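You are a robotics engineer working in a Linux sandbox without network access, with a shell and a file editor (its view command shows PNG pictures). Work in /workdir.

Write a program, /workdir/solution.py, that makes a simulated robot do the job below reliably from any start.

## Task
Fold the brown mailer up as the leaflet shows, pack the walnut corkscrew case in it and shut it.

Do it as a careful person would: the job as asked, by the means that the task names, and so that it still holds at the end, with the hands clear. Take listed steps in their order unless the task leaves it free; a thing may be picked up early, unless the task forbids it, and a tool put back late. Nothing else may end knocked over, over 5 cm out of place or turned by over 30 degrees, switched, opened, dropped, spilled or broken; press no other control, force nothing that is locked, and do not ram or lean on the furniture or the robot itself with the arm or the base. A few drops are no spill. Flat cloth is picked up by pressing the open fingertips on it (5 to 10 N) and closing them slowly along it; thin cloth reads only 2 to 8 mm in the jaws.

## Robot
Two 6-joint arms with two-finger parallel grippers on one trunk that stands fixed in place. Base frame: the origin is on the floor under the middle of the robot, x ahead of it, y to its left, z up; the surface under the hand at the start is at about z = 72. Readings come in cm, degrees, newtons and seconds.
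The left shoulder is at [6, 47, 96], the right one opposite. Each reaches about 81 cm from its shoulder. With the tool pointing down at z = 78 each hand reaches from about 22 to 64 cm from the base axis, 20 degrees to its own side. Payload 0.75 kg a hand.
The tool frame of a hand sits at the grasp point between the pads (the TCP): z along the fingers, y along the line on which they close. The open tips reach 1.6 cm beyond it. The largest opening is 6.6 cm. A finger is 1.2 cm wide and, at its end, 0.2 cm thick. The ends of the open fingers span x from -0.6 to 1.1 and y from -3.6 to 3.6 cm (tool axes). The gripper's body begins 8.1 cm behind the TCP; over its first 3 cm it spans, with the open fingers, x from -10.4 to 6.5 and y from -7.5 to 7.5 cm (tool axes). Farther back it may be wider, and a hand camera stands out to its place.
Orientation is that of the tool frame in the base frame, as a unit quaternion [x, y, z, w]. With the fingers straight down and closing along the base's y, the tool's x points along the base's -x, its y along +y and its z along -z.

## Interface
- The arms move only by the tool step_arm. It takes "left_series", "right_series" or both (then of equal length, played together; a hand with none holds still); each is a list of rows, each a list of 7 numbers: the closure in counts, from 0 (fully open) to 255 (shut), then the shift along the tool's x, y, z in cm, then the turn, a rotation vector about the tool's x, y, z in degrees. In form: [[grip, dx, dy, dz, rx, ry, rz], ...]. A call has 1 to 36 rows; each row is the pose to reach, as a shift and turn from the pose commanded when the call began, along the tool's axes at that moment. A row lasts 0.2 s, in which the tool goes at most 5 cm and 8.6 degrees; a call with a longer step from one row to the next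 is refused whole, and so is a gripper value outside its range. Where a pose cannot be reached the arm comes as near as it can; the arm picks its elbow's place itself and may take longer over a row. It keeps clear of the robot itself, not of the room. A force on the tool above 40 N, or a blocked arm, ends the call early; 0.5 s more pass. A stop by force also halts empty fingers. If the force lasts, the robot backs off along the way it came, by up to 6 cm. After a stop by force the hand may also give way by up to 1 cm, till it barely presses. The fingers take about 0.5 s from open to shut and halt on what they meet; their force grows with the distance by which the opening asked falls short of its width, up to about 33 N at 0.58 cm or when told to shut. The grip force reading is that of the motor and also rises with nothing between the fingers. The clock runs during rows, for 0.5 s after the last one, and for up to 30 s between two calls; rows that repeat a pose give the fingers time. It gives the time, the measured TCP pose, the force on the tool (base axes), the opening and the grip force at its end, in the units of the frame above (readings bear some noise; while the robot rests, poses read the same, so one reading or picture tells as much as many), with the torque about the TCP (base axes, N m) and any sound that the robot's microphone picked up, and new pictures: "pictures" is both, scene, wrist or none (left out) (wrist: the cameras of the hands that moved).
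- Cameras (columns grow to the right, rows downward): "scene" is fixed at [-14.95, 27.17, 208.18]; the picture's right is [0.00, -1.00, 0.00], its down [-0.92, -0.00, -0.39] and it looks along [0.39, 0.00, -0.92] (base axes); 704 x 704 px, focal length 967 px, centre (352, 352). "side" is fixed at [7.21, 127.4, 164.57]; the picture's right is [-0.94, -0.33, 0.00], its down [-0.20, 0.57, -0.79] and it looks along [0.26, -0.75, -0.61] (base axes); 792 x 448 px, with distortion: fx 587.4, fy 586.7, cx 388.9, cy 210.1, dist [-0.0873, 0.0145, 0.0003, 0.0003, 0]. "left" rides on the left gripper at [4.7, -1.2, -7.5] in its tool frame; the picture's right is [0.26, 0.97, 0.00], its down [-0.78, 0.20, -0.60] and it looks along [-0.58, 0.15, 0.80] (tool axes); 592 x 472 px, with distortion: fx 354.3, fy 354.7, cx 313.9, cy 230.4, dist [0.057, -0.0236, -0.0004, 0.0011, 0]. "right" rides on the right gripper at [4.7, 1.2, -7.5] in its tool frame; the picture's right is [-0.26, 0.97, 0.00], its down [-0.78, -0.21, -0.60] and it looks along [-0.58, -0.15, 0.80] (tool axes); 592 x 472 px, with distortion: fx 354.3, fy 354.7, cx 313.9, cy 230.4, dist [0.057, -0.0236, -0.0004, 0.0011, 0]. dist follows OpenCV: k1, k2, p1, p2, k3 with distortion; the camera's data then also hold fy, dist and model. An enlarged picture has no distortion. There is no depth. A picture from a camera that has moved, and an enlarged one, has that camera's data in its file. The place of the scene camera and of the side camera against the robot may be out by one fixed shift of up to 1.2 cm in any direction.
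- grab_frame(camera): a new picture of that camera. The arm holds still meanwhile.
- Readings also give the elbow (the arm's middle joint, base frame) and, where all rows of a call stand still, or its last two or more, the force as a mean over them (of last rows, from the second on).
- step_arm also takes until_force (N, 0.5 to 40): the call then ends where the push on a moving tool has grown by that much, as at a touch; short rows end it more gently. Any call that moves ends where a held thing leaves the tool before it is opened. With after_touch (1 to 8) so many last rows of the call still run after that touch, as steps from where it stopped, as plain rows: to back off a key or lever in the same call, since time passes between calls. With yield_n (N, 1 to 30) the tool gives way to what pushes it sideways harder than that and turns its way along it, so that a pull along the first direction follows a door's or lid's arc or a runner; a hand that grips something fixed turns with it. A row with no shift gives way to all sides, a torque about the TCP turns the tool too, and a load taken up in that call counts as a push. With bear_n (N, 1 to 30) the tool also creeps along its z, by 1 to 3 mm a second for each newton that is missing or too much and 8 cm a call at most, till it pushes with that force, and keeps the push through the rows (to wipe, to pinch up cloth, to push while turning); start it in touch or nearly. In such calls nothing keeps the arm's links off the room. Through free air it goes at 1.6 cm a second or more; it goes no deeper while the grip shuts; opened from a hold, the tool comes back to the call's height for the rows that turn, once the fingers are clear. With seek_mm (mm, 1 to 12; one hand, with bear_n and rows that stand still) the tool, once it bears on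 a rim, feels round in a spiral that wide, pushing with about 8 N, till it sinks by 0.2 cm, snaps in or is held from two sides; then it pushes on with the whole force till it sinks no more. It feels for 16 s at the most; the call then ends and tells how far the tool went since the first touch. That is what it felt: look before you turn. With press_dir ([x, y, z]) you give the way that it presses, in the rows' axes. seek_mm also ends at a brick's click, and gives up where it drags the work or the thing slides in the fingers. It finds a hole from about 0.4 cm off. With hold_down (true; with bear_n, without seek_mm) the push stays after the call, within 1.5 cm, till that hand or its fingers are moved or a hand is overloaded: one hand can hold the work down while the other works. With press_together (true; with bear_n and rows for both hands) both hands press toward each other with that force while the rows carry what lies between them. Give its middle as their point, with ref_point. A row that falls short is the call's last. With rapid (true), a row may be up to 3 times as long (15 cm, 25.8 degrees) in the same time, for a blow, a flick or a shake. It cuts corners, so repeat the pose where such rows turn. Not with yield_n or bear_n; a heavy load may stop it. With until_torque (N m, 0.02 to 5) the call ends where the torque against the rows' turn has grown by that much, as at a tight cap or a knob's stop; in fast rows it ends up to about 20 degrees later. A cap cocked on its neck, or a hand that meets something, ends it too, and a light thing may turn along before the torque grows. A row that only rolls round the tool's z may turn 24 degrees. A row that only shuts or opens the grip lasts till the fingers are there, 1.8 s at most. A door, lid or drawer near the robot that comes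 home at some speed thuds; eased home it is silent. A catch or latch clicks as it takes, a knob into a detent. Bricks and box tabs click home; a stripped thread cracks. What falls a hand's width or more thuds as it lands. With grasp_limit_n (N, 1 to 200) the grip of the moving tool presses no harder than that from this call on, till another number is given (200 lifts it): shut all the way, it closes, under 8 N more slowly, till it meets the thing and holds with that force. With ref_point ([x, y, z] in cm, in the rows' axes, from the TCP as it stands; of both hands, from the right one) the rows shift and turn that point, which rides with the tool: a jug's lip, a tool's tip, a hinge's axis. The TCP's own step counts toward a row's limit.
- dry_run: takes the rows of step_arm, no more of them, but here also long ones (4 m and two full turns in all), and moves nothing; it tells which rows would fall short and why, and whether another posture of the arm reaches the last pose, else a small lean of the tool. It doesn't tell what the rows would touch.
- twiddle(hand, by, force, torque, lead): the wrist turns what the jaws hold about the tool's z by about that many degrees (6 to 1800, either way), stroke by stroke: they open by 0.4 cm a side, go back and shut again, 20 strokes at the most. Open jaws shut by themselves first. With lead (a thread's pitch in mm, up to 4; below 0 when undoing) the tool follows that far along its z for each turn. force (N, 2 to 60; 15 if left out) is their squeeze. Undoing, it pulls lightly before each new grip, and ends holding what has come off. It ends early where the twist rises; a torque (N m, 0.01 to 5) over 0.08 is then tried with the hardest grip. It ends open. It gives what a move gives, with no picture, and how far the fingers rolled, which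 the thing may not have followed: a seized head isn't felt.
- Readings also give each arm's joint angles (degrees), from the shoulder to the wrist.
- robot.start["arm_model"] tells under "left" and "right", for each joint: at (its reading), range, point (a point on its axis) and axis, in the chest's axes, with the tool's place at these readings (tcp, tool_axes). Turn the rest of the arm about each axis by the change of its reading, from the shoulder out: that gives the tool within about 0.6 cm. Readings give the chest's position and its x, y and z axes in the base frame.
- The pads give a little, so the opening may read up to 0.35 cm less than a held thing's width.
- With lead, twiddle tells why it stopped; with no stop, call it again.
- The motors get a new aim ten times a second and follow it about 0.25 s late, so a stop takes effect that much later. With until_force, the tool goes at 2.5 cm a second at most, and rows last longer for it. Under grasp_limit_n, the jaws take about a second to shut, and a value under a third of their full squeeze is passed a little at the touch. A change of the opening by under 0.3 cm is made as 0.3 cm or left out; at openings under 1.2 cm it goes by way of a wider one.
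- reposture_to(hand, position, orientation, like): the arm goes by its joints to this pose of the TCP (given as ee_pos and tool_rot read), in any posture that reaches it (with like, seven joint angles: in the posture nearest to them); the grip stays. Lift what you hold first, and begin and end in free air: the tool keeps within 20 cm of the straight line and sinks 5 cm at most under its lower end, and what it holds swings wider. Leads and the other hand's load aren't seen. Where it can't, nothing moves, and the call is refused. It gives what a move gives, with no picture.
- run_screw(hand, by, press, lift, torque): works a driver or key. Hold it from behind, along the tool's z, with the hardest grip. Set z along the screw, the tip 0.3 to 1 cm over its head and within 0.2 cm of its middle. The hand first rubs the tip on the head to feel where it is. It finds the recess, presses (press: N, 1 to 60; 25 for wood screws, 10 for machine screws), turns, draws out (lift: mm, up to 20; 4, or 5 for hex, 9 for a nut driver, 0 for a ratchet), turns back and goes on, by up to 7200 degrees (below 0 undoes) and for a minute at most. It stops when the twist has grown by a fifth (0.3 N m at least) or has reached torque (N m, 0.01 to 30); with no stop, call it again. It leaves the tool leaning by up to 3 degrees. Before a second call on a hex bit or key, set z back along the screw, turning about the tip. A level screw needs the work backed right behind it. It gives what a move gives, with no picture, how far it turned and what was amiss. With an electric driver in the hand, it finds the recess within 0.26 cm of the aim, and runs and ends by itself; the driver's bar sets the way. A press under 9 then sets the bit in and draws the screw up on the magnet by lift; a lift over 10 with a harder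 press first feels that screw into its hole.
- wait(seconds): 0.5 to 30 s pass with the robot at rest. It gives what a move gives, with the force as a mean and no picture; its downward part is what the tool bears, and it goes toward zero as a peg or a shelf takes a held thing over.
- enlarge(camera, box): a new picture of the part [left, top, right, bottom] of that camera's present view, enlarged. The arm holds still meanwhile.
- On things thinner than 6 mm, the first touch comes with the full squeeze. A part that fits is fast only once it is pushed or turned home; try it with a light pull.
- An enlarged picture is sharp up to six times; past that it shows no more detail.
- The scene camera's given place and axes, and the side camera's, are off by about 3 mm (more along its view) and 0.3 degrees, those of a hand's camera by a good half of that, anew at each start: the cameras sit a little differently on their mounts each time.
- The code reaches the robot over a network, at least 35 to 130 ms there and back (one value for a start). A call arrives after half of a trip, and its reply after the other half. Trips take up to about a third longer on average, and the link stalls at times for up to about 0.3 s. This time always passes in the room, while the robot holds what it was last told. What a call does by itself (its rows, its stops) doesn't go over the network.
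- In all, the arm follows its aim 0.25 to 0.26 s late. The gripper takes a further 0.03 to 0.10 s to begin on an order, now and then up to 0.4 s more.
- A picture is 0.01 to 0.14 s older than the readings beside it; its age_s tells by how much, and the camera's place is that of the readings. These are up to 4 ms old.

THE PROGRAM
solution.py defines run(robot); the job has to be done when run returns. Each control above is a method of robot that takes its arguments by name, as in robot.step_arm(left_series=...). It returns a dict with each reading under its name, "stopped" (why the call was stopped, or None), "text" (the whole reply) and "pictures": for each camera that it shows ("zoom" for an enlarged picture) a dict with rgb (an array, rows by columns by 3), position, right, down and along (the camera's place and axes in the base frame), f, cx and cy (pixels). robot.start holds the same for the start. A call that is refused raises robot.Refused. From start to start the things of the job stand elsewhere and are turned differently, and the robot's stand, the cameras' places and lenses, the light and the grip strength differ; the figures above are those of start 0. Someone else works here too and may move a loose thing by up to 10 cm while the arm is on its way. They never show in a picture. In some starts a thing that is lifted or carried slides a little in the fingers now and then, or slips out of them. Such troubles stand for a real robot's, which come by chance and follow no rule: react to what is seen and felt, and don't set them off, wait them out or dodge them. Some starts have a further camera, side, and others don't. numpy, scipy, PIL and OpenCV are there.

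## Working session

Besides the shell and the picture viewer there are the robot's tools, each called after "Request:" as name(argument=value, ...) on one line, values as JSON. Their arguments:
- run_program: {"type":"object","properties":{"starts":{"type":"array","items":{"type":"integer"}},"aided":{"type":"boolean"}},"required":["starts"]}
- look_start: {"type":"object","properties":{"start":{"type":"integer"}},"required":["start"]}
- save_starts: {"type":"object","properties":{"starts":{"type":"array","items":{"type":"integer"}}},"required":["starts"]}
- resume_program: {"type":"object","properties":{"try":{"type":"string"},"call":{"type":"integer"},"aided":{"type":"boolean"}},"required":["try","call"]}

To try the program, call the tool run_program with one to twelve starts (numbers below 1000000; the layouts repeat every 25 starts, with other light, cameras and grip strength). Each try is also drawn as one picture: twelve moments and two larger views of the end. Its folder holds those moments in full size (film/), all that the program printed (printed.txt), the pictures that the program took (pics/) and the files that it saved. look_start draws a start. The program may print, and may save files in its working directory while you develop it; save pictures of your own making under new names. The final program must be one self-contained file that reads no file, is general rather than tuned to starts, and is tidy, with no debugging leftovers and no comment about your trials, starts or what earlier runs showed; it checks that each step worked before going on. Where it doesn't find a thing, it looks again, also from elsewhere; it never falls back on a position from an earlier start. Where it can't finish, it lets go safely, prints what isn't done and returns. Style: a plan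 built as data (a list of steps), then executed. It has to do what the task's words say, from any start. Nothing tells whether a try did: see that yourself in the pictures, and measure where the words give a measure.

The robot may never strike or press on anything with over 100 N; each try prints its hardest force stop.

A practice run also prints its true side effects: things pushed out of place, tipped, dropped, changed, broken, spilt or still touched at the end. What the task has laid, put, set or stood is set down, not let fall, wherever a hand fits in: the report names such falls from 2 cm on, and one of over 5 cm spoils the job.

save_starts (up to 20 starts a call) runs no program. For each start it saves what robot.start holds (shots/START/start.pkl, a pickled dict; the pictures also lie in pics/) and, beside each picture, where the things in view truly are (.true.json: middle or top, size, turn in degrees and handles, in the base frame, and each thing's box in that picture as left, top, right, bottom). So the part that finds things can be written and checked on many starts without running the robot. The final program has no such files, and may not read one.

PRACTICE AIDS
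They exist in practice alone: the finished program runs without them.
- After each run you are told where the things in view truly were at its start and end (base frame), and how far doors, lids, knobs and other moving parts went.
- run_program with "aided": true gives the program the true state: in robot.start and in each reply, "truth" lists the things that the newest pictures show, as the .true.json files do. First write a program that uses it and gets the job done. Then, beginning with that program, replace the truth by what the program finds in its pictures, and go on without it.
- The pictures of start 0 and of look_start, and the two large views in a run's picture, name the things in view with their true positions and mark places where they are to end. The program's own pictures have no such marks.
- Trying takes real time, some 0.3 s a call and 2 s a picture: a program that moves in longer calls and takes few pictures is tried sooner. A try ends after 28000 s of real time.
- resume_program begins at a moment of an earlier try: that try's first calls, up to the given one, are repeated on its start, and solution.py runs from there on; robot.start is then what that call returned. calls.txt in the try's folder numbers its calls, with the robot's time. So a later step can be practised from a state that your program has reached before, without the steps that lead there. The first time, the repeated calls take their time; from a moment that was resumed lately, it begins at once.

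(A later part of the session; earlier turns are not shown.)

Request:
run_program(starts=[110,122,104,112,105,114,109,117,115,123,106,119], aided=true)

```text
start 110: the program ran to its end; ended at 1223 s after 527 calls; force stops 0; side effects: none; picture: runs/086_start110/film.png
truly, at the start (base frame, cm): brown mailer middle [28.2, -6.7, 72.1], turned -71.0 degrees; walnut corkscrew case middle [61.0, -13.0, 73.4], turned -160.0 degrees; brown mailer inside top [28.6, -6.5, 72.3], turned -71.0 degrees; brown mailer left back ear middle [31.8, 5.8, 72.1], turned to 0.0 degrees (shut 90.0, open 0.0); brown mailer left lid wing middle [39.5, 7.1, 72.1], turned to 0.0 degrees (shut 90.0, open 0.0); brown mailer left wall top middle [23.7, 6.6, 72.1], turned to -0.0 degrees (shut 90.0, open 0.0); brown mailer left outer wall middle [24.6, 4.0, 72.1], turned to -0.0 degrees (shut 90.0, open 0.0); brown mailer left inner wall middle [22.9, 9.1, 72.1], turned to 0.0 degrees (shut 90.0, open 0.0); brown mailer right inner wall middle [33.5, -22.4, 72.1], turned to 0.0 degrees (shut 90.0, open 0.0); brown mailer back wall middle [35.3, -4.2, 72.1], turned to -0.0 degrees (shut 90.0, open 0.0); brown mailer right wall top middle [32.6, -19.9, 72.1], turned to 0.0 degrees (shut 90.0, open 0.0); brown mailer lid middle [42.3, -1.9, 72.1], turned to -0.0 degrees (shut 90.0, open 0.0); brown mailer right back ear middle [38.6, -14.4, 72.1], turned to 0.0 degrees (shut 90.0, open 0.0); brown mailer right outer wall middle [31.8, -17.3, 72.1], turned to -0.0 degrees (shut 90.0, open 0.0); brown mailer tuck flap middle [49.0, 0.3, 72.1], turned to 0.0 degrees (shut 90.0, open 0.0); brown mailer left front ear middle [17.7, 1.1, 72.1], turned to -0.0 degrees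 (shut 90.0, open 0.0)
truly, at the end (base frame, cm): brown mailer middle [40.3, 1.6, 72.1], turned -86.0 degrees; walnut corkscrew case middle [40.8, 1.2, 73.7], turned -88.0 degrees; brown mailer inside top [40.7, 1.6, 72.3], turned -86.0 degrees; grooved oak batten middle [38.0, 49.0, 81.1], turned -90.0 degrees; grooved oak batten middle [45.0, 49.0, 81.1], turned -90.0 degrees; oval beech biscuit middle [28.7, 51.6, 73.7], turned -90.0 degrees; oval beech biscuit middle [24.3, 51.6, 73.7], turned -90.0 degrees; oval beech biscuit middle [33.1, 51.6, 73.7], turned -90.0 degrees; brown mailer left wall top middle [39.8, 10.1, 77.0], turned to 82.1 degrees (shut 90.0, open 0.0); brown mailer left front ear middle [36.8, 9.9, 74.4], turned to 89.4 degrees (shut 90.0, open 0.0); brown mailer left outer wall middle [39.7, 10.4, 74.6], turned to 89.5 degrees (shut 90.0, open 0.0); brown mailer left inner wall middle [39.8, 9.7, 74.7], turned to 97.0 degrees (shut 90.0, open 0.0); brown mailer left lid wing middle [39.9, 9.0, 75.0], turned to 97.9 degrees (shut 90.0, open 0.0); brown mailer right wall top middle [40.8, -7.0, 77.0], turned to 81.6 degrees (shut 90.0, open 0.0); mailer leaflet middle [60.4, 40.4, 85.3], turned -90.0 degrees; brown mailer left back ear middle [42.7, 10.2, 74.4], turned to 89.4 degrees (shut 90.0, open 0.0)
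truly, parts that move: brown mailer left back ear turns from 90 (shut) to 0 (open) degrees: 0 at the start, -29.9 to 159.5 on the way, 89.4 at the end; brown mailer left lid wing turns from 90 (shut) to 0 (open) degrees: 0 at the start, -0.5 to 172 on the way, 97.9 at the end; brown mailer left wall top turns from 90 (shut) to 0 (open) degrees: -0 at the start, -0 to 98.9 on the way, 82.1 at the end; brown mailer left outer wall turns from 90 (shut) to 0 (open) degrees: -0 at the start, -0 to 90.8 on the way, 89.5 at the end; brown mailer left inner wall turns from 90 (shut) to 0 (open) degrees: 0 at the start, 0 to 109 on the way, 97 at the end; brown mailer right inner wall turns from 90 (shut) to 0 (open) degrees: 0 at the start, 0 to 110.8 on the way, 97.4 at the end; brown mailer back wall turns from 90 (shut) to 0 (open) degrees: -0 at the start, -0 to 148.8 on the way, 91.2 at the end; brown mailer right wall top turns from 90 (shut) to 0 (open) degrees: 0 at the start, -0.7 to 98.4 on the way, 81.6 at the end
Done: the case is in the mailer and the mailer is shut.

start 122: the program ran to its end; ended at 1115 s after 483 calls; force stops 1, the hardest at 40 N; side effects: none; picture: runs/086_start122/film.png
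truly, at the start (base frame, cm): brown mailer middle [30.2, 14.0, 72.1], turned -95.0 degrees; walnut corkscrew case middle [43.4, -14.2, 73.4], turned 23.0 degrees; brown mailer inside top [30.6, 13.9, 72.3], turned -95.0 degrees; brown mailer right inner wall middle [28.6, -2.6, 72.1], turned to 0.0 degrees (shut 90.0, open 0.0); brown mailer right wall top middle [28.8, 0.1, 72.1], turned to 0.0 degrees (shut 90.0, open 0.0); brown mailer right back ear middle [36.5, 2.6, 72.1], turned to 0.0 degrees (shut 90.0, open 0.0); brown mailer right outer wall middle [29.1, 2.8, 72.1], turned to -0.0 degrees (shut 90.0, open 0.0); brown mailer right lid wing middle [44.3, 3.2, 72.1], turned to 0.0 degrees (shut 90.0, open 0.0); brown mailer right front ear middle [21.8, 4.0, 72.1], turned to -0.0 degrees (shut 90.0, open 0.0); brown mailer left outer wall middle [31.2, 25.2, 72.1], turned to -0.0 degrees (shut 90.0, open 0.0); brown mailer left back ear middle [38.6, 23.9, 72.1], turned to 0.0 degrees (shut 90.0, open 0.0); brown mailer left wall top middle [31.5, 27.9, 72.1], turned to -0.0 degrees (shut 90.0, open 0.0); brown mailer left inner wall middle [31.8, 30.5, 72.1], turned to 0.0 degrees (shut 90.0, open 0.0); brown mailer back wall middle [37.7, 13.3, 72.1], turned to -0.0 degrees (shut 90.0, open 0.0); brown mailer left front ear middle [23.8, 25.3, 72.1], turned to -0.0 degrees (shut 90.0, open 0.0); brown mailer left lid wing middle [46.1, 21.9, 72.1], turned to 0.0 degrees (shut 90.0, open 0.0)
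truly, at the end (base frame, cm): brown mailer middle [40.2, 1.6, 72.1], turned -86.0 degrees; walnut corkscrew case middle [40.5, 1.9, 73.7], turned 93.0 degrees; brown mailer inside top [40.6, 1.6, 72.3], turned -86.0 degrees; grooved oak batten middle [38.0, 54.0, 81.1], turned -90.0 degrees; grooved oak batten middle [45.0, 54.0, 81.1], turned -90.0 degrees; brown mailer left wall top middle [39.5, 10.1, 77.0], turned to 79.8 degrees (shut 90.0, open 0.0); brown mailer left front ear middle [36.6, 9.8, 74.4], turned to 89.7 degrees (shut 90.0, open 0.0); oval beech biscuit middle [28.7, 56.6, 73.7], turned -90.0 degrees; brown mailer left outer wall middle [39.5, 10.4, 74.6], turned to 89.5 degrees (shut 90.0, open 0.0); oval beech biscuit middle [33.1, 56.6, 73.7], turned -90.0 degrees; oval beech biscuit middle [24.3, 56.6, 73.7], turned -90.0 degrees; brown mailer left inner wall middle [39.6, 9.7, 74.7], turned to 99.2 degrees (shut 90.0, open 0.0); brown mailer left lid wing middle [39.6, 9.0, 75.0], turned to 97.9 degrees (shut 90.0, open 0.0); brown mailer left back ear middle [42.4, 10.3, 74.4], turned to 89.5 degrees (shut 90.0, open 0.0); brown mailer right wall top middle [40.8, -6.9, 77.0], turned to 82.1 degrees (shut 90.0, open 0.0); mailer leaflet middle [60.6, 43.2, 85.3], turned -86.0 degrees
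truly, parts that move: brown mailer right inner wall turns from 90 (shut) to 0 (open) degrees: 0 at the start, 0 to 106.3 on the way, 97 at the end; brown mailer right wall top turns from 90 (shut) to 0 (open) degrees: 0 at the start, -0.7 to 98.5 on the way, 82.1 at the end; brown mailer right back ear turns from 90 (shut) to 0 (open) degrees: 0 at the start, -34.7 to 158.1 on the way, 89.4 at the end; brown mailer right outer wall turns from 90 (shut) to 0 (open) degrees: -0 at the start, -0.4 to 90.8 on the way, 89.5 at the end; brown mailer right lid wing turns from 90 (shut) to 0 (open) degrees: 0 at the start, 0 to 172 on the way, 97.7 at the end; brown mailer right front ear turns from 90 (shut) to 0 (open) degrees: -0 at the start, -22.4 to 164.6 on the way, 89.4 at the end; brown mailer left outer wall turns from 90 (shut) to 0 (open) degrees: -0 at the start, -0 to 91.4 on the way, 89.5 at the end; brown mailer left back ear turns from 90 (shut) to 0 (open) degrees: 0 at the start, -34.7 to 158.7 on the way, 89.5 at the end
    stopped: stopped in row 9 (right hand): the force on the tool passed its limit at 40 N (the readings are from after the stop); the commanded pose is now the measured one
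Done: the case is in the mailer and the mailer is shut.

start 104: the program ran to its end; ended at 1214 s after 521 calls; force stops 0; side effects: none; picture: runs/086_start104/film.png
truly, at the start (base frame, cm): brown mailer middle [29.2, 2.7, 72.1], turned -59.0 degrees; walnut corkscrew case middle [46.6, -16.3, 73.4], turned 52.0 degrees; brown mailer inside top [29.5, 2.9, 72.3], turned -59.0 degrees; brown mailer right inner wall middle [37.7, -11.6, 72.1], turned to 0.0 degrees (shut 90.0, open 0.0); brown mailer right wall top middle [36.3, -9.3, 72.1], turned to 0.0 degrees (shut 90.0, open 0.0); brown mailer right outer wall middle [34.9, -6.9, 72.1], turned to -0.0 degrees (shut 90.0, open 0.0); brown mailer right front ear middle [28.3, -10.3, 72.1], turned to -0.0 degrees (shut 90.0, open 0.0); brown mailer back wall middle [35.7, 6.6, 72.1], turned to -0.0 degrees (shut 90.0, open 0.0); brown mailer left back ear middle [30.1, 15.7, 72.1], turned to 0.0 degrees (shut 90.0, open 0.0); brown mailer right back ear middle [41.0, -2.7, 72.1], turned to 0.0 degrees (shut 90.0, open 0.0); brown mailer lid middle [42.0, 10.4, 72.1], turned to -0.0 degrees (shut 90.0, open 0.0); brown mailer left lid wing middle [37.3, 18.5, 72.1], turned to 0.0 degrees (shut 90.0, open 0.0); brown mailer left outer wall middle [23.4, 12.4, 72.1], turned to -0.0 degrees (shut 90.0, open 0.0); brown mailer left wall top middle [22.0, 14.7, 72.1], turned to -0.0 degrees (shut 90.0, open 0.0); brown mailer tuck flap middle [48.1, 14.0, 72.1], turned to 0.0 degrees (shut 90.0, open 0.0); brown mailer right lid wing middle [46.9, 2.4, 72.1], turned to 0.0 degrees (shut 90.0, open 0.0)
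truly, at the end (base frame, cm): brown mailer middle [39.2, 1.4, 72.1], turned -92.0 degrees; walnut corkscrew case middle [37.3, 0.1, 73.7], turned 88.0 degrees; brown mailer inside top [39.6, 1.3, 72.3], turned -92.0 degrees; grooved oak batten middle [38.0, 54.0, 81.1], turned -90.0 degrees; brown mailer left lid wing middle [44.8, 10.6, 82.1], turned to 1.3 degrees (shut 90.0, open 0.0); grooved oak batten middle [45.0, 54.0, 81.1], turned -90.0 degrees; brown mailer left wall top middle [39.5, 9.9, 77.0], turned to 80.3 degrees (shut 90.0, open 0.0); brown mailer right lid wing middle [42.6, -6.2, 82.1], turned to 97.6 degrees (shut 90.0, open 0.0); brown mailer left front ear middle [36.6, 9.9, 74.4], turned to 89.4 degrees (shut 90.0, open 0.0); brown mailer tuck flap middle [44.7, 1.2, 89.0], turned to 0.8 degrees (shut 90.0, open 0.0); brown mailer left outer wall middle [39.5, 10.2, 74.6], turned to 89.5 degrees (shut 90.0, open 0.0); oval beech biscuit middle [28.7, 56.6, 73.7], turned -90.0 degrees; brown mailer left inner wall middle [39.5, 9.5, 74.7], turned to 98.7 degrees (shut 90.0, open 0.0); oval beech biscuit middle [24.3, 56.6, 73.7], turned -90.0 degrees; oval beech biscuit middle [33.1, 56.6, 73.7], turned -90.0 degrees; brown mailer right wall top middle [39.0, -7.2, 77.0], turned to 82.1 degrees (shut 90.0, open 0.0)
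truly, parts that move: brown mailer right inner wall turns from 90 (shut) to 0 (open) degrees: 0 at the start, 0 to 107.5 on the way, 97 at the end; brown mailer right wall top turns from 90 (shut) to 0 (open) degrees: 0 at the start, -0.7 to 98.4 on the way, 82.1 at the end; brown mailer right outer wall turns from 90 (shut) to 0 (open) degrees: -0 at the start, -0.4 to 90.8 on the way, 89.5 at the end; brown mailer right front ear turns from 90 (shut) to 0 (open) degrees: -0 at the start, -33.1 to 165.6 on the way, 89.4 at the end; brown mailer back wall turns from 90 (shut) to 0 (open) degrees: -0 at the start, -0 to 150.2 on the way, 89.6 at the end; brown mailer left back ear turns from 90 (shut) to 0 (open) degrees: 0 at the start, -35 to 161.7 on the way, 89.4 at the end; brown mailer right back ear turns from 90 (shut) to 0 (open) degrees: 0 at the start, -35 to 155 on the way, 89.4 at the end; brown mailer lid turns from 90 (shut) to 0 (open) degrees: -0 at the start, -8 to 20.7 on the way, -1.2 at the end
    stopped: a pose was out of reach
Gave up: could not fold the left wing. Not done: shutting the mailer.

start 112: the program ran to its end; ended at 1163 s after 499 calls; force stops 0; side effects: none; picture: runs/086_start112/film.png
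truly, at the start (base frame, cm): brown mailer middle [28.3, 13.0, 72.1], turned -50.0 degrees; walnut corkscrew case middle [43.9, -9.5, 73.4], turned 173.0 degrees; brown mailer inside top [28.6, 13.3, 72.3], turned -50.0 degrees; brown mailer right front ear middle [29.5, 0.0, 72.1], turned to -0.0 degrees (shut 90.0, open 0.0); brown mailer right inner wall middle [39.0, 0.2, 72.1], turned to 0.0 degrees (shut 90.0, open 0.0); brown mailer right wall top middle [37.3, 2.3, 72.1], turned to 0.0 degrees (shut 90.0, open 0.0); brown mailer right outer wall middle [35.5, 4.4, 72.1], turned to -0.0 degrees (shut 90.0, open 0.0); brown mailer left lid wing middle [33.8, 29.9, 72.1], turned to 0.0 degrees (shut 90.0, open 0.0); brown mailer lid middle [39.7, 22.6, 72.1], turned to -0.0 degrees (shut 90.0, open 0.0); brown mailer tuck flap middle [45.1, 27.1, 72.1], turned to 0.0 degrees (shut 90.0, open 0.0); brown mailer back wall middle [34.1, 17.9, 72.1], turned to -0.0 degrees (shut 90.0, open 0.0); brown mailer left back ear middle [27.1, 26.0, 72.1], turned to 0.0 degrees (shut 90.0, open 0.0); brown mailer right back ear middle [40.8, 9.6, 72.1], turned to 0.0 degrees (shut 90.0, open 0.0); brown mailer front wall middle [22.5, 8.2, 72.1], turned to 0.0 degrees (shut 90.0, open 0.0); brown mailer right lid wing middle [45.9, 15.5, 72.1], turned to 0.0 degrees (shut 90.0, open 0.0); grooved oak batten middle [38.0, 54.0, 81.1], turned -90.0 degrees
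truly, at the end (base frame, cm): brown mailer middle [40.1, 1.8, 72.1], turned -90.0 degrees; walnut corkscrew case middle [40.6, 1.7, 73.7], turned -91.0 degrees; brown mailer inside top [40.5, 1.8, 72.3], turned -90.0 degrees; grooved oak batten middle [38.0, 54.0, 81.1], turned -90.0 degrees; grooved oak batten middle [45.0, 54.0, 81.1], turned -90.0 degrees; brown mailer left wall top middle [40.1, 10.3, 77.0], turned to 80.5 degrees (shut 90.0, open 0.0); oval beech biscuit middle [28.7, 56.6, 73.7], turned -90.0 degrees; oval beech biscuit middle [24.3, 56.6, 73.7], turned -90.0 degrees; oval beech biscuit middle [33.1, 56.6, 73.7], turned -90.0 degrees; brown mailer left front ear middle [37.1, 10.3, 74.4], turned to 89.4 degrees (shut 90.0, open 0.0); brown mailer left outer wall middle [40.1, 10.6, 74.6], turned to 89.5 degrees (shut 90.0, open 0.0); oval beech biscuit middle [19.9, 56.6, 73.7], turned -90.0 degrees; brown mailer left inner wall middle [40.1, 9.9, 74.7], turned to 98.5 degrees (shut 90.0, open 0.0); brown mailer right wall top middle [40.0, -6.7, 77.0], turned to 83.0 degrees (shut 90.0, open 0.0); brown mailer left lid wing middle [40.1, 9.2, 75.0], turned to 97.9 degrees (shut 90.0, open 0.0); brown mailer left back ear middle [42.9, 10.3, 74.4], turned to 89.4 degrees (shut 90.0, open 0.0)
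truly, parts that move: brown mailer right front ear turns from 90 (shut) to 0 (open) degrees: -0 at the start, -27.9 to 162.8 on the way, 89.4 at the end; brown mailer right inner wall turns from 90 (shut) to 0 (open) degrees: 0 at the start, 0 to 109.9 on the way, 96.1 at the end; brown mailer right wall top turns from 90 (shut) to 0 (open) degrees: 0 at the start, -0.7 to 98.1 on the way, 83 at the end; brown mailer right outer wall turns from 90 (shut) to 0 (open) degrees: -0 at the start, -0.3 to 90.8 on the way, 89.4 at the end; brown mailer left lid wing turns from 90 (shut) to 0 (open) degrees: 0 at the start, -0.1 to 172 on the way, 97.9 at the end; brown mailer lid turns from 90 (shut) to 0 (open) degrees: -0 at the start, -10.1 to 91.5 on the way, 91.5 at the end; brown mailer tuck flap turns from 90 (shut) to 0 (open) degrees: 0 at the start, -3.7 to 120.2 on the way, 88 at the end; brown mailer back wall turns from 90 (shut) to 0 (open) degrees: -0 at the start, -0 to 149.4 on the way, 91.2 at the end
    stopped: the jaws did not close on the case
Done: the case is in the mailer and the mailer is shut.

start 105: the program ran to its end; ended at 1125 s after 493 calls; force stops 0; side effects: none; picture: runs/086_start105/film.png
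truly, at the start (base frame, cm): brown mailer middle [26.6, 11.9, 72.1], turned -83.0 degrees; walnut corkscrew case middle [42.8, -10.9, 73.4], turned 38.0 degrees; brown mailer inside top [27.0, 11.9, 72.3], turned -83.0 degrees; brown mailer right inner wall middle [28.7, -4.6, 72.1], turned to 0.0 degrees (shut 90.0, open 0.0); brown mailer right wall top middle [28.3, -2.0, 72.1], turned to 0.0 degrees (shut 90.0, open 0.0); brown mailer right outer wall middle [28.0, 0.7, 72.1], turned to -0.0 degrees (shut 90.0, open 0.0); brown mailer right front ear middle [20.6, 0.3, 72.1], turned to -0.0 degrees (shut 90.0, open 0.0); brown mailer right back ear middle [35.3, 2.2, 72.1], turned to 0.0 degrees (shut 90.0, open 0.0); brown mailer right lid wing middle [42.7, 4.4, 72.1], turned to 0.0 degrees (shut 90.0, open 0.0); brown mailer front wall middle [19.1, 10.9, 72.1], turned to 0.0 degrees (shut 90.0, open 0.0); brown mailer back wall middle [34.1, 12.8, 72.1], turned to -0.0 degrees (shut 90.0, open 0.0); brown mailer left back ear middle [32.6, 23.4, 72.1], turned to 0.0 degrees (shut 90.0, open 0.0); brown mailer left lid wing middle [40.3, 23.1, 72.1], turned to 0.0 degrees (shut 90.0, open 0.0); brown mailer lid middle [41.4, 13.7, 72.1], turned to -0.0 degrees (shut 90.0, open 0.0); brown mailer left outer wall middle [25.2, 23.0, 72.1], turned to -0.0 degrees (shut 90.0, open 0.0); brown mailer left wall top middle [24.8, 25.7, 72.1], turned to -0.0 degrees (shut 90.0, open 0.0)
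truly, at the end (base frame, cm): brown mailer middle [40.3, 1.5, 72.1], turned -90.0 degrees; walnut corkscrew case middle [40.6, 1.7, 73.7], turned 90.0 degrees; brown mailer inside top [40.7, 1.5, 72.3], turned -90.0 degrees; brown mailer left wall top middle [40.2, 10.1, 77.0], turned to 83.1 degrees (shut 90.0, open 0.0); grooved oak batten middle [43.0, 59.0, 81.1], turned -90.0 degrees; brown mailer left front ear middle [37.2, 10.0, 74.4], turned to 89.4 degrees (shut 90.0, open 0.0); brown mailer left outer wall middle [40.2, 10.4, 74.6], turned to 89.4 degrees (shut 90.0, open 0.0); brown mailer left inner wall middle [40.2, 9.7, 74.7], turned to 96.0 degrees (shut 90.0, open 0.0); brown mailer right wall top middle [40.3, -7.0, 77.0], turned to 83.5 degrees (shut 90.0, open 0.0); brown mailer left lid wing middle [40.2, 9.0, 75.0], turned to 98.2 degrees (shut 90.0, open 0.0); brown mailer left back ear middle [43.1, 10.1, 74.4], turned to 89.4 degrees (shut 90.0, open 0.0); brown mailer right front ear middle [37.4, -7.0, 74.4], turned to 89.4 degrees (shut 90.0, open 0.0); grooved oak batten middle [50.0, 59.0, 81.1], turned -90.0 degrees; brown mailer right outer wall middle [40.3, -7.3, 74.6], turned to 89.4 degrees (shut 90.0, open 0.0); brown mailer right inner wall middle [40.3, -6.6, 74.7], turned to 95.6 degrees (shut 90.0, open 0.0); brown mailer right lid wing middle [40.4, -5.9, 75.0], turned to 97.8 degrees (shut 90.0, open 0.0)
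truly, parts that move: brown mailer right inner wall turns from 90 (shut) to 0 (open) degrees: 0 at the start, 0 to 110 on the way, 95.6 at the end; brown mailer right wall top turns from 90 (shut) to 0 (open) degrees: 0 at the start, -0.8 to 98.2 on the way, 83.5 at the end; brown mailer right outer wall turns from 90 (shut) to 0 (open) degrees: -0 at the start, -0.5 to 90.8 on the way, 89.4 at the end; brown mailer right front ear turns from 90 (shut) to 0 (open) degrees: -0 at the start, -30 to 164.9 on the way, 89.4 at the end; brown mailer right back ear turns from 90 (shut) to 0 (open) degrees: 0 at the start, -28.2 to 154.3 on the way, 89.4 at the end; brown mailer right lid wing turns from 90 (shut) to 0 (open) degrees: 0 at the start, 0 to 172 on the way, 97.8 at the end; brown mailer front wall turns from 90 (shut) to 0 (open) degrees: 0 at the start, 0 to 147.2 on the way, 89.3 at the end; brown mailer back wall turns from 90 (shut) to 0 (open) degrees: -0 at the start, -0 to 148.4 on the way, 91.2 at the end
    stopped: the case is no longer where it was seen
Done: the case is in the mailer and the mailer is shut.

start 114: the program ran to its end; ended at 1121 s after 472 calls; force stops 0; side effects: none; picture: runs/086_start114/film.png
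truly, at the start (base frame, cm): brown mailer middle [26.0, 4.4, 72.1], turned -92.0 degrees; walnut corkscrew case middle [53.1, -17.3, 73.4], turned 91.0 degrees; brown mailer inside top [26.4, 4.4, 72.3], turned -92.0 degrees; brown mailer left back ear middle [33.9, 14.8, 72.1], turned to 0.0 degrees (shut 90.0, open 0.0); brown mailer left outer wall middle [26.5, 15.6, 72.1], turned to -0.0 degrees (shut 90.0, open 0.0); brown mailer back wall middle [33.6, 4.1, 72.1], turned to -0.0 degrees (shut 90.0, open 0.0); brown mailer left lid wing middle [41.5, 13.2, 72.1], turned to 0.0 degrees (shut 90.0, open 0.0); brown mailer left wall top middle [26.6, 18.4, 72.1], turned to -0.0 degrees (shut 90.0, open 0.0); brown mailer left inner wall middle [26.7, 21.0, 72.1], turned to 0.0 degrees (shut 90.0, open 0.0); brown mailer lid middle [40.9, 3.8, 72.1], turned to -0.0 degrees (shut 90.0, open 0.0); brown mailer left front ear middle [19.0, 15.4, 72.1], turned to -0.0 degrees (shut 90.0, open 0.0); brown mailer front wall middle [18.5, 4.7, 72.1], turned to 0.0 degrees (shut 90.0, open 0.0); brown mailer tuck flap middle [48.0, 3.4, 72.1], turned to 0.0 degrees (shut 90.0, open 0.0); brown mailer right back ear middle [33.0, -6.6, 72.1], turned to 0.0 degrees (shut 90.0, open 0.0); brown mailer right lid wing middle [40.7, -5.6, 72.1], turned to 0.0 degrees (shut 90.0, open 0.0); brown mailer right outer wall middle [25.5, -6.8, 72.1], turned to -0.0 degrees (shut 90.0, open 0.0)
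truly, at the end (base frame, cm): brown mailer middle [40.2, 1.2, 72.1], turned -90.0 degrees; walnut corkscrew case middle [40.7, 1.6, 73.7], turned 90.0 degrees; brown mailer inside top [40.6, 1.2, 72.3], turned -90.0 degrees; grooved oak batten middle [43.0, 54.0, 81.1], turned -90.0 degrees; brown mailer left wall top middle [40.2, 9.7, 77.0], turned to 80.7 degrees (shut 90.0, open 0.0); grooved oak batten middle [50.0, 54.0, 81.1], turned -90.0 degrees; brown mailer left front ear middle [37.3, 9.7, 74.4], turned to 89.4 degrees (shut 90.0, open 0.0); oval beech biscuit middle [29.3, 56.6, 73.7], turned -90.0 degrees; oval beech biscuit middle [24.9, 56.6, 73.7], turned -90.0 degrees; brown mailer left outer wall middle [40.2, 10.0, 74.6], turned to 89.5 degrees (shut 90.0, open 0.0); oval beech biscuit middle [33.7, 56.6, 73.7], turned -90.0 degrees; brown mailer left inner wall middle [40.2, 9.3, 74.7], turned to 98.4 degrees (shut 90.0, open 0.0); brown mailer left lid wing middle [40.3, 8.7, 75.0], turned to 97.4 degrees (shut 90.0, open 0.0); brown mailer right wall top middle [40.2, -7.3, 77.0], turned to 80.8 degrees (shut 90.0, open 0.0); oval beech biscuit middle [38.1, 56.6, 73.7], turned -90.0 degrees; brown mailer left back ear middle [43.1, 9.7, 74.4], turned to 89.4 degrees (shut 90.0, open 0.0)
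truly, parts that move: brown mailer left back ear turns from 90 (shut) to 0 (open) degrees: 0 at the start, -34.8 to 156.8 on the way, 89.4 at the end; brown mailer left outer wall turns from 90 (shut) to 0 (open) degrees: -0 at the start, -0 to 90.7 on the way, 89.5 at the end; brown mailer back wall turns from 90 (shut) to 0 (open) degrees: -0 at the start, -0 to 150.1 on the way, 91.2 at the end; brown mailer left lid wing turns from 90 (shut) to 0 (open) degrees: 0 at the start, 0 to 172 on the way, 97.4 at the end; brown mailer left wall top turns from 90 (shut) to 0 (open) degrees: -0 at the start, -0 to 98.5 on the way, 80.7 at the end; brown mailer left inner wall turns from 90 (shut) to 0 (open) degrees: 0 at the start, 0 to 105.9 on the way, 98.4 at the end; brown mailer lid turns from 90 (shut) to 0 (open) degrees: -0 at the start, -8.4 to 91.5 on the way, 91.5 at the end; brown mailer left front ear turns from 90 (shut) to 0 (open) degrees: -0 at the start, -30.1 to 164.3 on the way, 89.4 at the end
    stopped: the case is no longer where it was seen
Done: the case is in the mailer and the mailer is shut.

start 109: the program ran to its end; ended at 1139 s after 470 calls; force stops 0; side effects: none; picture: runs/086_start109/film.png
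truly, at the start (base frame, cm): brown mailer middle [37.6, 7.9, 72.1], turned 12.0 degrees; walnut corkscrew case middle [44.0, -13.7, 73.4], turned -29.0 degrees; brown mailer inside top [37.5, 8.3, 72.3], turned 12.0 degrees; brown mailer front wall middle [39.2, 0.5, 72.1], turned to 0.0 degrees (shut 90.0, open 0.0); brown mailer left front ear middle [28.7, -1.6, 72.1], turned to -0.0 degrees (shut 90.0, open 0.0); brown mailer right front ear middle [49.6, 2.9, 72.1], turned to -0.0 degrees (shut 90.0, open 0.0); brown mailer lid middle [34.5, 22.5, 72.1], turned to -0.0 degrees (shut 90.0, open 0.0); brown mailer back wall middle [36.0, 15.3, 72.1], turned to -0.0 degrees (shut 90.0, open 0.0); brown mailer right lid wing middle [43.7, 24.6, 72.1], turned to 0.0 degrees (shut 90.0, open 0.0); brown mailer tuck flap middle [33.1, 29.4, 72.1], turned to 0.0 degrees (shut 90.0, open 0.0); brown mailer left lid wing middle [25.3, 20.7, 72.1], turned to 0.0 degrees (shut 90.0, open 0.0); brown mailer right back ear middle [46.5, 17.4, 72.1], turned to 0.0 degrees (shut 90.0, open 0.0); brown mailer left outer wall middle [26.6, 5.5, 72.1], turned to -0.0 degrees (shut 90.0, open 0.0); brown mailer left back ear middle [25.6, 12.9, 72.1], turned to 0.0 degrees (shut 90.0, open 0.0); brown mailer left wall top middle [23.9, 5.0, 72.1], turned to -0.0 degrees (shut 90.0, open 0.0); brown mailer right outer wall middle [48.6, 10.2, 72.1], turned to -0.0 degrees (shut 90.0, open 0.0)
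truly, at the end (base frame, cm): brown mailer middle [38.8, 1.2, 72.1], turned -90.0 degrees; walnut corkscrew case middle [39.2, 0.8, 73.7], turned 90.0 degrees; brown mailer inside top [39.2, 1.2, 72.3], turned -90.0 degrees; grooved oak batten middle [43.0, 59.0, 81.1], turned -90.0 degrees; brown mailer left wall top middle [38.8, 9.7, 77.0], turned to 81.8 degrees (shut 90.0, open 0.0); brown mailer right wall top middle [38.9, -7.4, 77.0], turned to 82.6 degrees (shut 90.0, open 0.0); brown mailer left front ear middle [35.9, 9.7, 74.4], turned to 89.4 degrees (shut 90.0, open 0.0); brown mailer left outer wall middle [38.8, 10.0, 74.6], turned to 89.5 degrees (shut 90.0, open 0.0); brown mailer left inner wall middle [38.8, 9.3, 74.7], turned to 97.3 degrees (shut 90.0, open 0.0); brown mailer left lid wing middle [38.8, 8.6, 75.0], turned to 98.0 degrees (shut 90.0, open 0.0); brown mailer right front ear middle [35.9, -7.4, 74.4], turned to 89.4 degrees (shut 90.0, open 0.0); brown mailer right outer wall middle [38.9, -7.7, 74.6], turned to 89.4 degrees (shut 90.0, open 0.0); brown mailer left back ear middle [41.7, 9.7, 74.4], turned to 89.4 degrees (shut 90.0, open 0.0); brown mailer right inner wall middle [38.9, -7.0, 74.7], turned to 96.5 degrees (shut 90.0, open 0.0); grooved oak batten middle [50.0, 59.0, 81.1], turned -90.0 degrees; brown mailer right lid wing middle [38.9, -6.3, 75.0], turned to 97.9 degrees (shut 90.0, open 0.0)
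truly, parts that move: brown mailer front wall turns from 90 (shut) to 0 (open) degrees: 0 at the start, 0 to 146.7 on the way, 89.3 at the end; brown mailer left front ear turns from 90 (shut) to 0 (open) degrees: -0 at the start, -28 to 167.5 on the way, 89.4 at the end; brown mailer right front ear turns from 90 (shut) to 0 (open) degrees: -0 at the start, -28 to 159.5 on the way, 89.4 at the end; brown mailer lid turns from 90 (shut) to 0 (open) degrees: -0 at the start, -7.2 to 91.5 on the way, 91.5 at the end; brown mailer back wall turns from 90 (shut) to 0 (open) degrees: -0 at the start, -0.1 to 148.9 on the way, 91.2 at the end; brown mailer right lid wing turns from 90 (shut) to 0 (open) degrees: 0 at the start, 0 to 172 on the way, 97.9 at the end; brown mailer tuck flap turns from 90 (shut) to 0 (open) degrees: 0 at the start, -2.1 to 130 on the way, 87.9 at the end; brown mailer left lid wing turns from 90 (shut) to 0 (open) degrees: 0 at the start, -0.6 to 172 on the way, 98 at the end
Done: the case is in the mailer and the mailer is shut.

start 117: the program ran to its end; ended at 1158 s after 492 calls; force stops 0; side effects: none; picture: runs/086_start117/film.png
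truly, at the start (base frame, cm): brown mailer middle [40.1, 27.0, 72.1], turned -83.0 degrees; walnut corkscrew case middle [50.1, 1.7, 73.4], turned 177.0 degrees; brown mailer inside top [40.5, 27.0, 72.3], turned -83.0 degrees; brown mailer right inner wall middle [42.0, 10.4, 72.1], turned to 0.0 degrees (shut 90.0, open 0.0); brown mailer right wall top middle [41.7, 13.1, 72.1], turned to 0.0 degrees (shut 90.0, open 0.0); brown mailer right front ear middle [34.0, 15.5, 72.1], turned to -0.0 degrees (shut 90.0, open 0.0); brown mailer right outer wall middle [41.4, 15.8, 72.1], turned to -0.0 degrees (shut 90.0, open 0.0); brown mailer right back ear middle [48.7, 17.2, 72.1], turned to 0.0 degrees (shut 90.0, open 0.0); brown mailer front wall middle [32.6, 26.1, 72.1], turned to 0.0 degrees (shut 90.0, open 0.0); brown mailer left inner wall middle [38.2, 43.5, 72.1], turned to 0.0 degrees (shut 90.0, open 0.0); grooved oak batten middle [48.0, 69.0, 81.1], turned -90.0 degrees; brown mailer left wall top middle [38.5, 40.9, 72.1], turned to -0.0 degrees (shut 90.0, open 0.0); brown mailer left outer wall middle [38.8, 38.1, 72.1], turned to -0.0 degrees (shut 90.0, open 0.0); brown mailer left front ear middle [31.5, 36.8, 72.1], turned to -0.0 degrees (shut 90.0, open 0.0); brown mailer right lid wing middle [56.2, 19.3, 72.1], turned to 0.0 degrees (shut 90.0, open 0.0); brown mailer back wall middle [47.6, 27.8, 72.1], turned to -0.0 degrees (shut 90.0, open 0.0)
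truly, at the end (base frame, cm): brown mailer middle [39.8, 1.3, 72.1], turned -86.0 degrees; walnut corkscrew case middle [40.4, 1.6, 73.7], turned -90.0 degrees; brown mailer inside top [40.2, 1.3, 72.3], turned -86.0 degrees; brown mailer left wall top middle [39.3, 9.8, 77.0], turned to 81.2 degrees (shut 90.0, open 0.0); brown mailer left front ear middle [36.3, 9.6, 74.4], turned to 89.4 degrees (shut 90.0, open 0.0); brown mailer left outer wall middle [39.2, 10.1, 74.6], turned to 89.5 degrees (shut 90.0, open 0.0); brown mailer left inner wall middle [39.3, 9.4, 74.7], turned to 97.8 degrees (shut 90.0, open 0.0); brown mailer left lid wing middle [39.3, 8.7, 75.0], turned to 97.4 degrees (shut 90.0, open 0.0); brown mailer right wall top middle [40.4, -7.2, 77.0], turned to 80.9 degrees (shut 90.0, open 0.0); brown mailer left back ear middle [42.1, 9.9, 74.4], turned to 89.4 degrees (shut 90.0, open 0.0); brown mailer right front ear middle [37.4, -7.4, 74.4], turned to 89.4 degrees (shut 90.0, open 0.0); brown mailer right outer wall middle [40.4, -7.6, 74.6], turned to 89.5 degrees (shut 90.0, open 0.0); brown mailer right inner wall middle [40.3, -6.9, 74.7], turned to 98.1 degrees (shut 90.0, open 0.0); brown mailer right lid wing middle [40.3, -6.2, 75.0], turned to 98.1 degrees (shut 90.0, open 0.0); brown mailer right back ear middle [43.2, -7.0, 74.4], turned to 89.4 degrees (shut 90.0, open 0.0); brown mailer lid middle [39.9, 1.3, 76.7], turned to 91.5 degrees (shut 90.0, open 0.0)
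truly, parts that move: brown mailer right inner wall turns from 90 (shut) to 0 (open) degrees: 0 at the start, 0 to 109.9 on the way, 98.1 at the end; brown mailer right wall top turns from 90 (shut) to 0 (open) degrees: 0 at the start, -0.6 to 98.2 on the way, 80.9 at the end; brown mailer right front ear turns from 90 (shut) to 0 (open) degrees: -0 at the start, -23.2 to 162.5 on the way, 89.4 at the end; brown mailer right outer wall turns from 90 (shut) to 0 (open) degrees: -0 at the start, -0.1 to 90.7 on the way, 89.5 at the end; brown mailer right back ear turns from 90 (shut) to 0 (open) degrees: 0 at the start, -36 to 158.7 on the way, 89.4 at the end; brown mailer front wall turns from 90 (shut) to 0 (open) degrees: 0 at the start, 0 to 144.4 on the way, 89.3 at the end; brown mailer left inner wall turns from 90 (shut) to 0 (open) degrees: 0 at the start, 0 to 110 on the way, 97.8 at the end; brown mailer left wall top turns from 90 (shut) to 0 (open) degrees: -0 at the start, -0 to 98.8 on the way, 81.2 at the end
Done: the case is in the mailer and the mailer is shut.

start 115: the program ran to its end; ended at 1159 s after 498 calls; force stops 1, the hardest at 40 N; side effects: none; picture: runs/086_start115/film.png
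truly, at the start (base frame, cm): brown mailer middle [37.2, 21.7, 72.1], turned -87.0 degrees; walnut corkscrew case middle [52.7, 0.7, 73.4], turned -71.0 degrees; brown mailer inside top [37.6, 21.8, 72.3], turned -87.0 degrees; brown mailer left outer wall middle [36.6, 33.0, 72.1], turned to -0.0 degrees (shut 90.0, open 0.0); brown mailer left wall top middle [36.5, 35.7, 72.1], turned to -0.0 degrees (shut 90.0, open 0.0); brown mailer left inner wall middle [36.3, 38.4, 72.1], turned to 0.0 degrees (shut 90.0, open 0.0); brown mailer left front ear middle [29.2, 32.1, 72.1], turned to -0.0 degrees (shut 90.0, open 0.0); brown mailer left back ear middle [44.1, 32.8, 72.1], turned to 0.0 degrees (shut 90.0, open 0.0); brown mailer front wall middle [29.7, 21.4, 72.1], turned to 0.0 degrees (shut 90.0, open 0.0); brown mailer back wall middle [44.8, 22.1, 72.1], turned to -0.0 degrees (shut 90.0, open 0.0); brown mailer left lid wing middle [51.8, 31.9, 72.1], turned to 0.0 degrees (shut 90.0, open 0.0); brown mailer lid middle [52.1, 22.5, 72.1], turned to -0.0 degrees (shut 90.0, open 0.0); brown mailer right outer wall middle [37.8, 10.5, 72.1], turned to -0.0 degrees (shut 90.0, open 0.0); brown mailer right front ear middle [30.3, 10.7, 72.1], turned to -0.0 degrees (shut 90.0, open 0.0); brown mailer right back ear middle [45.2, 11.4, 72.1], turned to 0.0 degrees (shut 90.0, open 0.0); brown mailer right wall top middle [37.9, 7.8, 72.1], turned to 0.0 degrees (shut 90.0, open 0.0)
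truly, at the end (base frame, cm): brown mailer middle [39.6, 0.9, 72.1], turned -86.0 degrees; walnut corkscrew case middle [40.3, 1.2, 73.7], turned -89.0 degrees; brown mailer inside top [40.0, 1.0, 72.3], turned -86.0 degrees; brown mailer left wall top middle [39.0, 9.4, 77.0], turned to 80.6 degrees (shut 90.0, open 0.0); brown mailer left front ear middle [36.1, 9.2, 74.4], turned to 89.4 degrees (shut 90.0, open 0.0); brown mailer left outer wall middle [39.0, 9.8, 74.6], turned to 89.5 degrees (shut 90.0, open 0.0); brown mailer left inner wall middle [39.0, 9.1, 74.7], turned to 98.4 degrees (shut 90.0, open 0.0); brown mailer right wall top middle [40.2, -7.6, 77.0], turned to 80.3 degrees (shut 90.0, open 0.0); brown mailer left lid wing middle [39.1, 8.4, 75.0], turned to 97.9 degrees (shut 90.0, open 0.0); brown mailer left back ear middle [41.9, 9.6, 74.4], turned to 89.4 degrees (shut 90.0, open 0.0); brown mailer right front ear middle [37.2, -7.8, 74.4], turned to 89.4 degrees (shut 90.0, open 0.0); brown mailer right outer wall middle [40.2, -7.9, 74.6], turned to 89.5 degrees (shut 90.0, open 0.0); brown mailer right inner wall middle [40.1, -7.2, 74.7], turned to 98.7 degrees (shut 90.0, open 0.0); brown mailer right lid wing middle [40.1, -6.5, 75.0], turned to 97.9 degrees (shut 90.0, open 0.0); brown mailer right back ear middle [43.1, -7.4, 74.4], turned to 89.4 degrees (shut 90.0, open 0.0); brown mailer lid middle [39.7, 0.9, 76.7], turned to 91.5 degrees (shut 90.0, open 0.0)
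truly, parts that move: brown mailer left outer wall turns from 90 (shut) to 0 (open) degrees: -0 at the start, -0 to 90.7 on the way, 89.5 at the end; brown mailer left wall top turns from 90 (shut) to 0 (open) degrees: -0 at the start, -0 to 98.8 on the way, 80.6 at the end; brown mailer left inner wall turns from 90 (shut) to 0 (open) degrees: 0 at the start, 0 to 109.5 on the way, 98.4 at the end; brown mailer left front ear turns from 90 (shut) to 0 (open) degrees: -0 at the start, -26 to 159.8 on the way, 89.4 at the end; brown mailer left back ear turns from 90 (shut) to 0 (open) degrees: 0 at the start, -37.6 to 163.3 on the way, 89.4 at the end; brown mailer front wall turns from 90 (shut) to 0 (open) degrees: 0 at the start, 0 to 145.5 on the way, 89.3 at the end; brown mailer back wall turns from 90 (shut) to 0 (open) degrees: -0 at the start, -0 to 150.9 on the way, 91.2 at the end; brown mailer left lid wing turns from 90 (shut) to 0 (open) degrees: 0 at the start, 0 to 172 on the way, 97.9 at the end
    stopped: stopped in row 8 (right hand): the force on the tool passed its limit at 40 N (the readings are from after the stop); the commanded pose is now the measured one
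Done: the case is in the mailer and the mailer is shut.

start 123: the program ran to its end; ended at 1262 s after 539 calls; force stops 1, the hardest at 40 N; side effects: none; picture: runs/086_start123/film.png
truly, at the start (base frame, cm): brown mailer middle [36.8, 9.0, 72.1], turned -62.0 degrees; walnut corkscrew case middle [59.2, -11.9, 73.4], turned 135.0 degrees; brown mailer inside top [37.2, 9.2, 72.3], turned -62.0 degrees; brown mailer left lid wing middle [45.8, 24.3, 72.1], turned to 0.0 degrees (shut 90.0, open 0.0); brown mailer left back ear middle [38.4, 21.9, 72.1], turned to 0.0 degrees (shut 90.0, open 0.0); brown mailer lid middle [50.1, 15.9, 72.1], turned to -0.0 degrees (shut 90.0, open 0.0); brown mailer left wall top middle [30.3, 21.4, 72.1], turned to -0.0 degrees (shut 90.0, open 0.0); brown mailer left outer wall middle [31.6, 18.9, 72.1], turned to -0.0 degrees (shut 90.0, open 0.0); brown mailer left inner wall middle [29.1, 23.7, 72.1], turned to 0.0 degrees (shut 90.0, open 0.0); brown mailer back wall middle [43.5, 12.5, 72.1], turned to -0.0 degrees (shut 90.0, open 0.0); brown mailer tuck flap middle [56.3, 19.2, 72.1], turned to 0.0 degrees (shut 90.0, open 0.0); brown mailer right front ear middle [35.2, -4.0, 72.1], turned to -0.0 degrees (shut 90.0, open 0.0); grooved oak batten middle [48.0, 54.0, 81.1], turned -90.0 degrees; brown mailer right inner wall middle [44.6, -5.8, 72.1], turned to 0.0 degrees (shut 90.0, open 0.0); brown mailer right wall top middle [43.3, -3.4, 72.1], turned to 0.0 degrees (shut 90.0, open 0.0); brown mailer right outer wall middle [42.1, -1.0, 72.1], turned to -0.0 degrees (shut 90.0, open 0.0)
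truly, at the end (base frame, cm): brown mailer middle [40.0, 1.3, 72.1], turned -90.0 degrees; walnut corkscrew case middle [40.3, 1.5, 73.7], turned -90.0 degrees; brown mailer inside top [40.4, 1.3, 72.3], turned -90.0 degrees; grooved oak batten middle [48.0, 54.0, 81.1], turned -90.0 degrees; brown mailer left wall top middle [39.9, 9.8, 77.0], turned to 81.1 degrees (shut 90.0, open 0.0); brown mailer left front ear middle [36.9, 9.8, 74.4], turned to 89.4 degrees (shut 90.0, open 0.0); oval beech biscuit middle [29.9, 56.6, 73.7], turned -90.0 degrees; brown mailer left outer wall middle [39.9, 10.2, 74.6], turned to 89.5 degrees (shut 90.0, open 0.0); oval beech biscuit middle [34.3, 56.6, 73.7], turned -90.0 degrees; brown mailer left inner wall middle [39.9, 9.4, 74.7], turned to 98.0 degrees (shut 90.0, open 0.0); brown mailer left lid wing middle [39.9, 8.8, 75.0], turned to 97.7 degrees (shut 90.0, open 0.0); brown mailer right wall top middle [40.0, -7.2, 77.0], turned to 82.5 degrees (shut 90.0, open 0.0); oval beech biscuit middle [38.7, 56.6, 73.7], turned -90.0 degrees; brown mailer left back ear middle [42.8, 9.8, 74.4], turned to 89.4 degrees (shut 90.0, open 0.0); brown mailer right front ear middle [37.0, -7.2, 74.4], turned to 89.4 degrees (shut 90.0, open 0.0); grooved oak batten middle [55.0, 54.0, 81.1], turned -90.0 degrees
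truly, parts that move: brown mailer left lid wing turns from 90 (shut) to 0 (open) degrees: 0 at the start, -0.1 to 172 on the way, 97.7 at the end; brown mailer left back ear turns from 90 (shut) to 0 (open) degrees: 0 at the start, -31.7 to 156.4 on the way, 89.4 at the end; brown mailer lid turns from 90 (shut) to 0 (open) degrees: -0 at the start, -9.7 to 91.5 on the way, 91.5 at the end; brown mailer left wall top turns from 90 (shut) to 0 (open) degrees: -0 at the start, -0 to 99 on the way, 81.1 at the end; brown mailer left outer wall turns from 90 (shut) to 0 (open) degrees: -0 at the start, -0 to 90.7 on the way, 89.5 at the end; brown mailer left inner wall turns from 90 (shut) to 0 (open) degrees: 0 at the start, 0 to 108 on the way, 98 at the end; brown mailer back wall turns from 90 (shut) to 0 (open) degrees: -0 at the start, -0 to 149.3 on the way, 91.2 at the end; brown mailer tuck flap turns from 90 (shut) to 0 (open) degrees: 0 at the start, -0.3 to 120.9 on the way, 88 at the end
    stopped: stopped in row 9 (right hand): the force on the tool passed its limit at 40 N (the readings are from after the stop); the commanded pose is now the measured one
    stopped: a pose was out of reach
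    stopped: a pose was out of reach
    stopped: a pose was out of reach
Done: the case is in the mailer and the mailer is shut.

start 106: the program ran to its end; ended at 1138 s after 494 calls; force stops 0; side effects: none; picture: runs/086_start106/film.png
truly, at the start (base frame, cm): brown mailer middle [36.1, 21.1, 72.1], turned -90.0 degrees; walnut corkscrew case middle [56.8, -0.1, 73.4], turned -151.0 degrees; brown mailer inside top [36.5, 21.1, 72.3], turned -90.0 degrees; brown mailer left inner wall middle [36.0, 37.8, 72.1], turned to 0.0 degrees (shut 90.0, open 0.0); brown mailer left wall top middle [36.0, 35.1, 72.1], turned to -0.0 degrees (shut 90.0, open 0.0); brown mailer left outer wall middle [36.0, 32.4, 72.1], turned to -0.0 degrees (shut 90.0, open 0.0); brown mailer left back ear middle [43.5, 31.9, 72.1], turned to 0.0 degrees (shut 90.0, open 0.0); brown mailer left front ear middle [28.6, 31.8, 72.1], turned to -0.0 degrees (shut 90.0, open 0.0); brown mailer left lid wing middle [51.1, 30.6, 72.1], turned to 0.0 degrees (shut 90.0, open 0.0); brown mailer back wall middle [43.7, 21.2, 72.1], turned to -0.0 degrees (shut 90.0, open 0.0); brown mailer front wall middle [28.6, 21.1, 72.1], turned to 0.0 degrees (shut 90.0, open 0.0); grooved oak batten middle [48.0, 69.0, 81.1], turned -90.0 degrees; brown mailer lid middle [51.1, 21.2, 72.1], turned to -0.0 degrees (shut 90.0, open 0.0); grooved oak batten middle [55.0, 69.0, 81.1], turned -90.0 degrees; brown mailer tuck flap middle [58.1, 21.3, 72.1], turned to 0.0 degrees (shut 90.0, open 0.0); brown mailer right outer wall middle [36.2, 9.9, 72.1], turned to -0.0 degrees (shut 90.0, open 0.0)
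truly, at the end (base frame, cm): brown mailer middle [40.4, 0.1, 72.1], turned -93.0 degrees; walnut corkscrew case middle [41.0, 0.1, 73.7], turned -97.0 degrees; brown mailer inside top [40.8, 0.1, 72.3], turned -93.0 degrees; brown mailer left wall top middle [40.8, 8.6, 77.0], turned to 80.5 degrees (shut 90.0, open 0.0); brown mailer left front ear middle [37.8, 8.8, 74.4], turned to 89.5 degrees (shut 90.0, open 0.0); brown mailer right wall top middle [40.0, -8.4, 77.0], turned to 80.4 degrees (shut 90.0, open 0.0); brown mailer left outer wall middle [40.8, 9.0, 74.6], turned to 89.5 degrees (shut 90.0, open 0.0); brown mailer left inner wall middle [40.7, 8.3, 74.7], turned to 98.5 degrees (shut 90.0, open 0.0); brown mailer left lid wing middle [40.7, 7.6, 75.0], turned to 98.1 degrees (shut 90.0, open 0.0); brown mailer right front ear middle [37.1, -8.2, 74.4], turned to 89.4 degrees (shut 90.0, open 0.0); brown mailer right outer wall middle [40.0, -8.7, 74.6], turned to 89.5 degrees (shut 90.0, open 0.0); brown mailer left back ear middle [43.7, 8.5, 74.4], turned to 89.4 degrees (shut 90.0, open 0.0); brown mailer right inner wall middle [40.0, -8.0, 74.7], turned to 98.6 degrees (shut 90.0, open 0.0); brown mailer right lid wing middle [40.1, -7.3, 75.0], turned to 97.7 degrees (shut 90.0, open 0.0); brown mailer right back ear middle [42.9, -8.5, 74.4], turned to 89.4 degrees (shut 90.0, open 0.0); brown mailer lid middle [40.4, 0.1, 76.7], turned to 91.5 degrees (shut 90.0, open 0.0)
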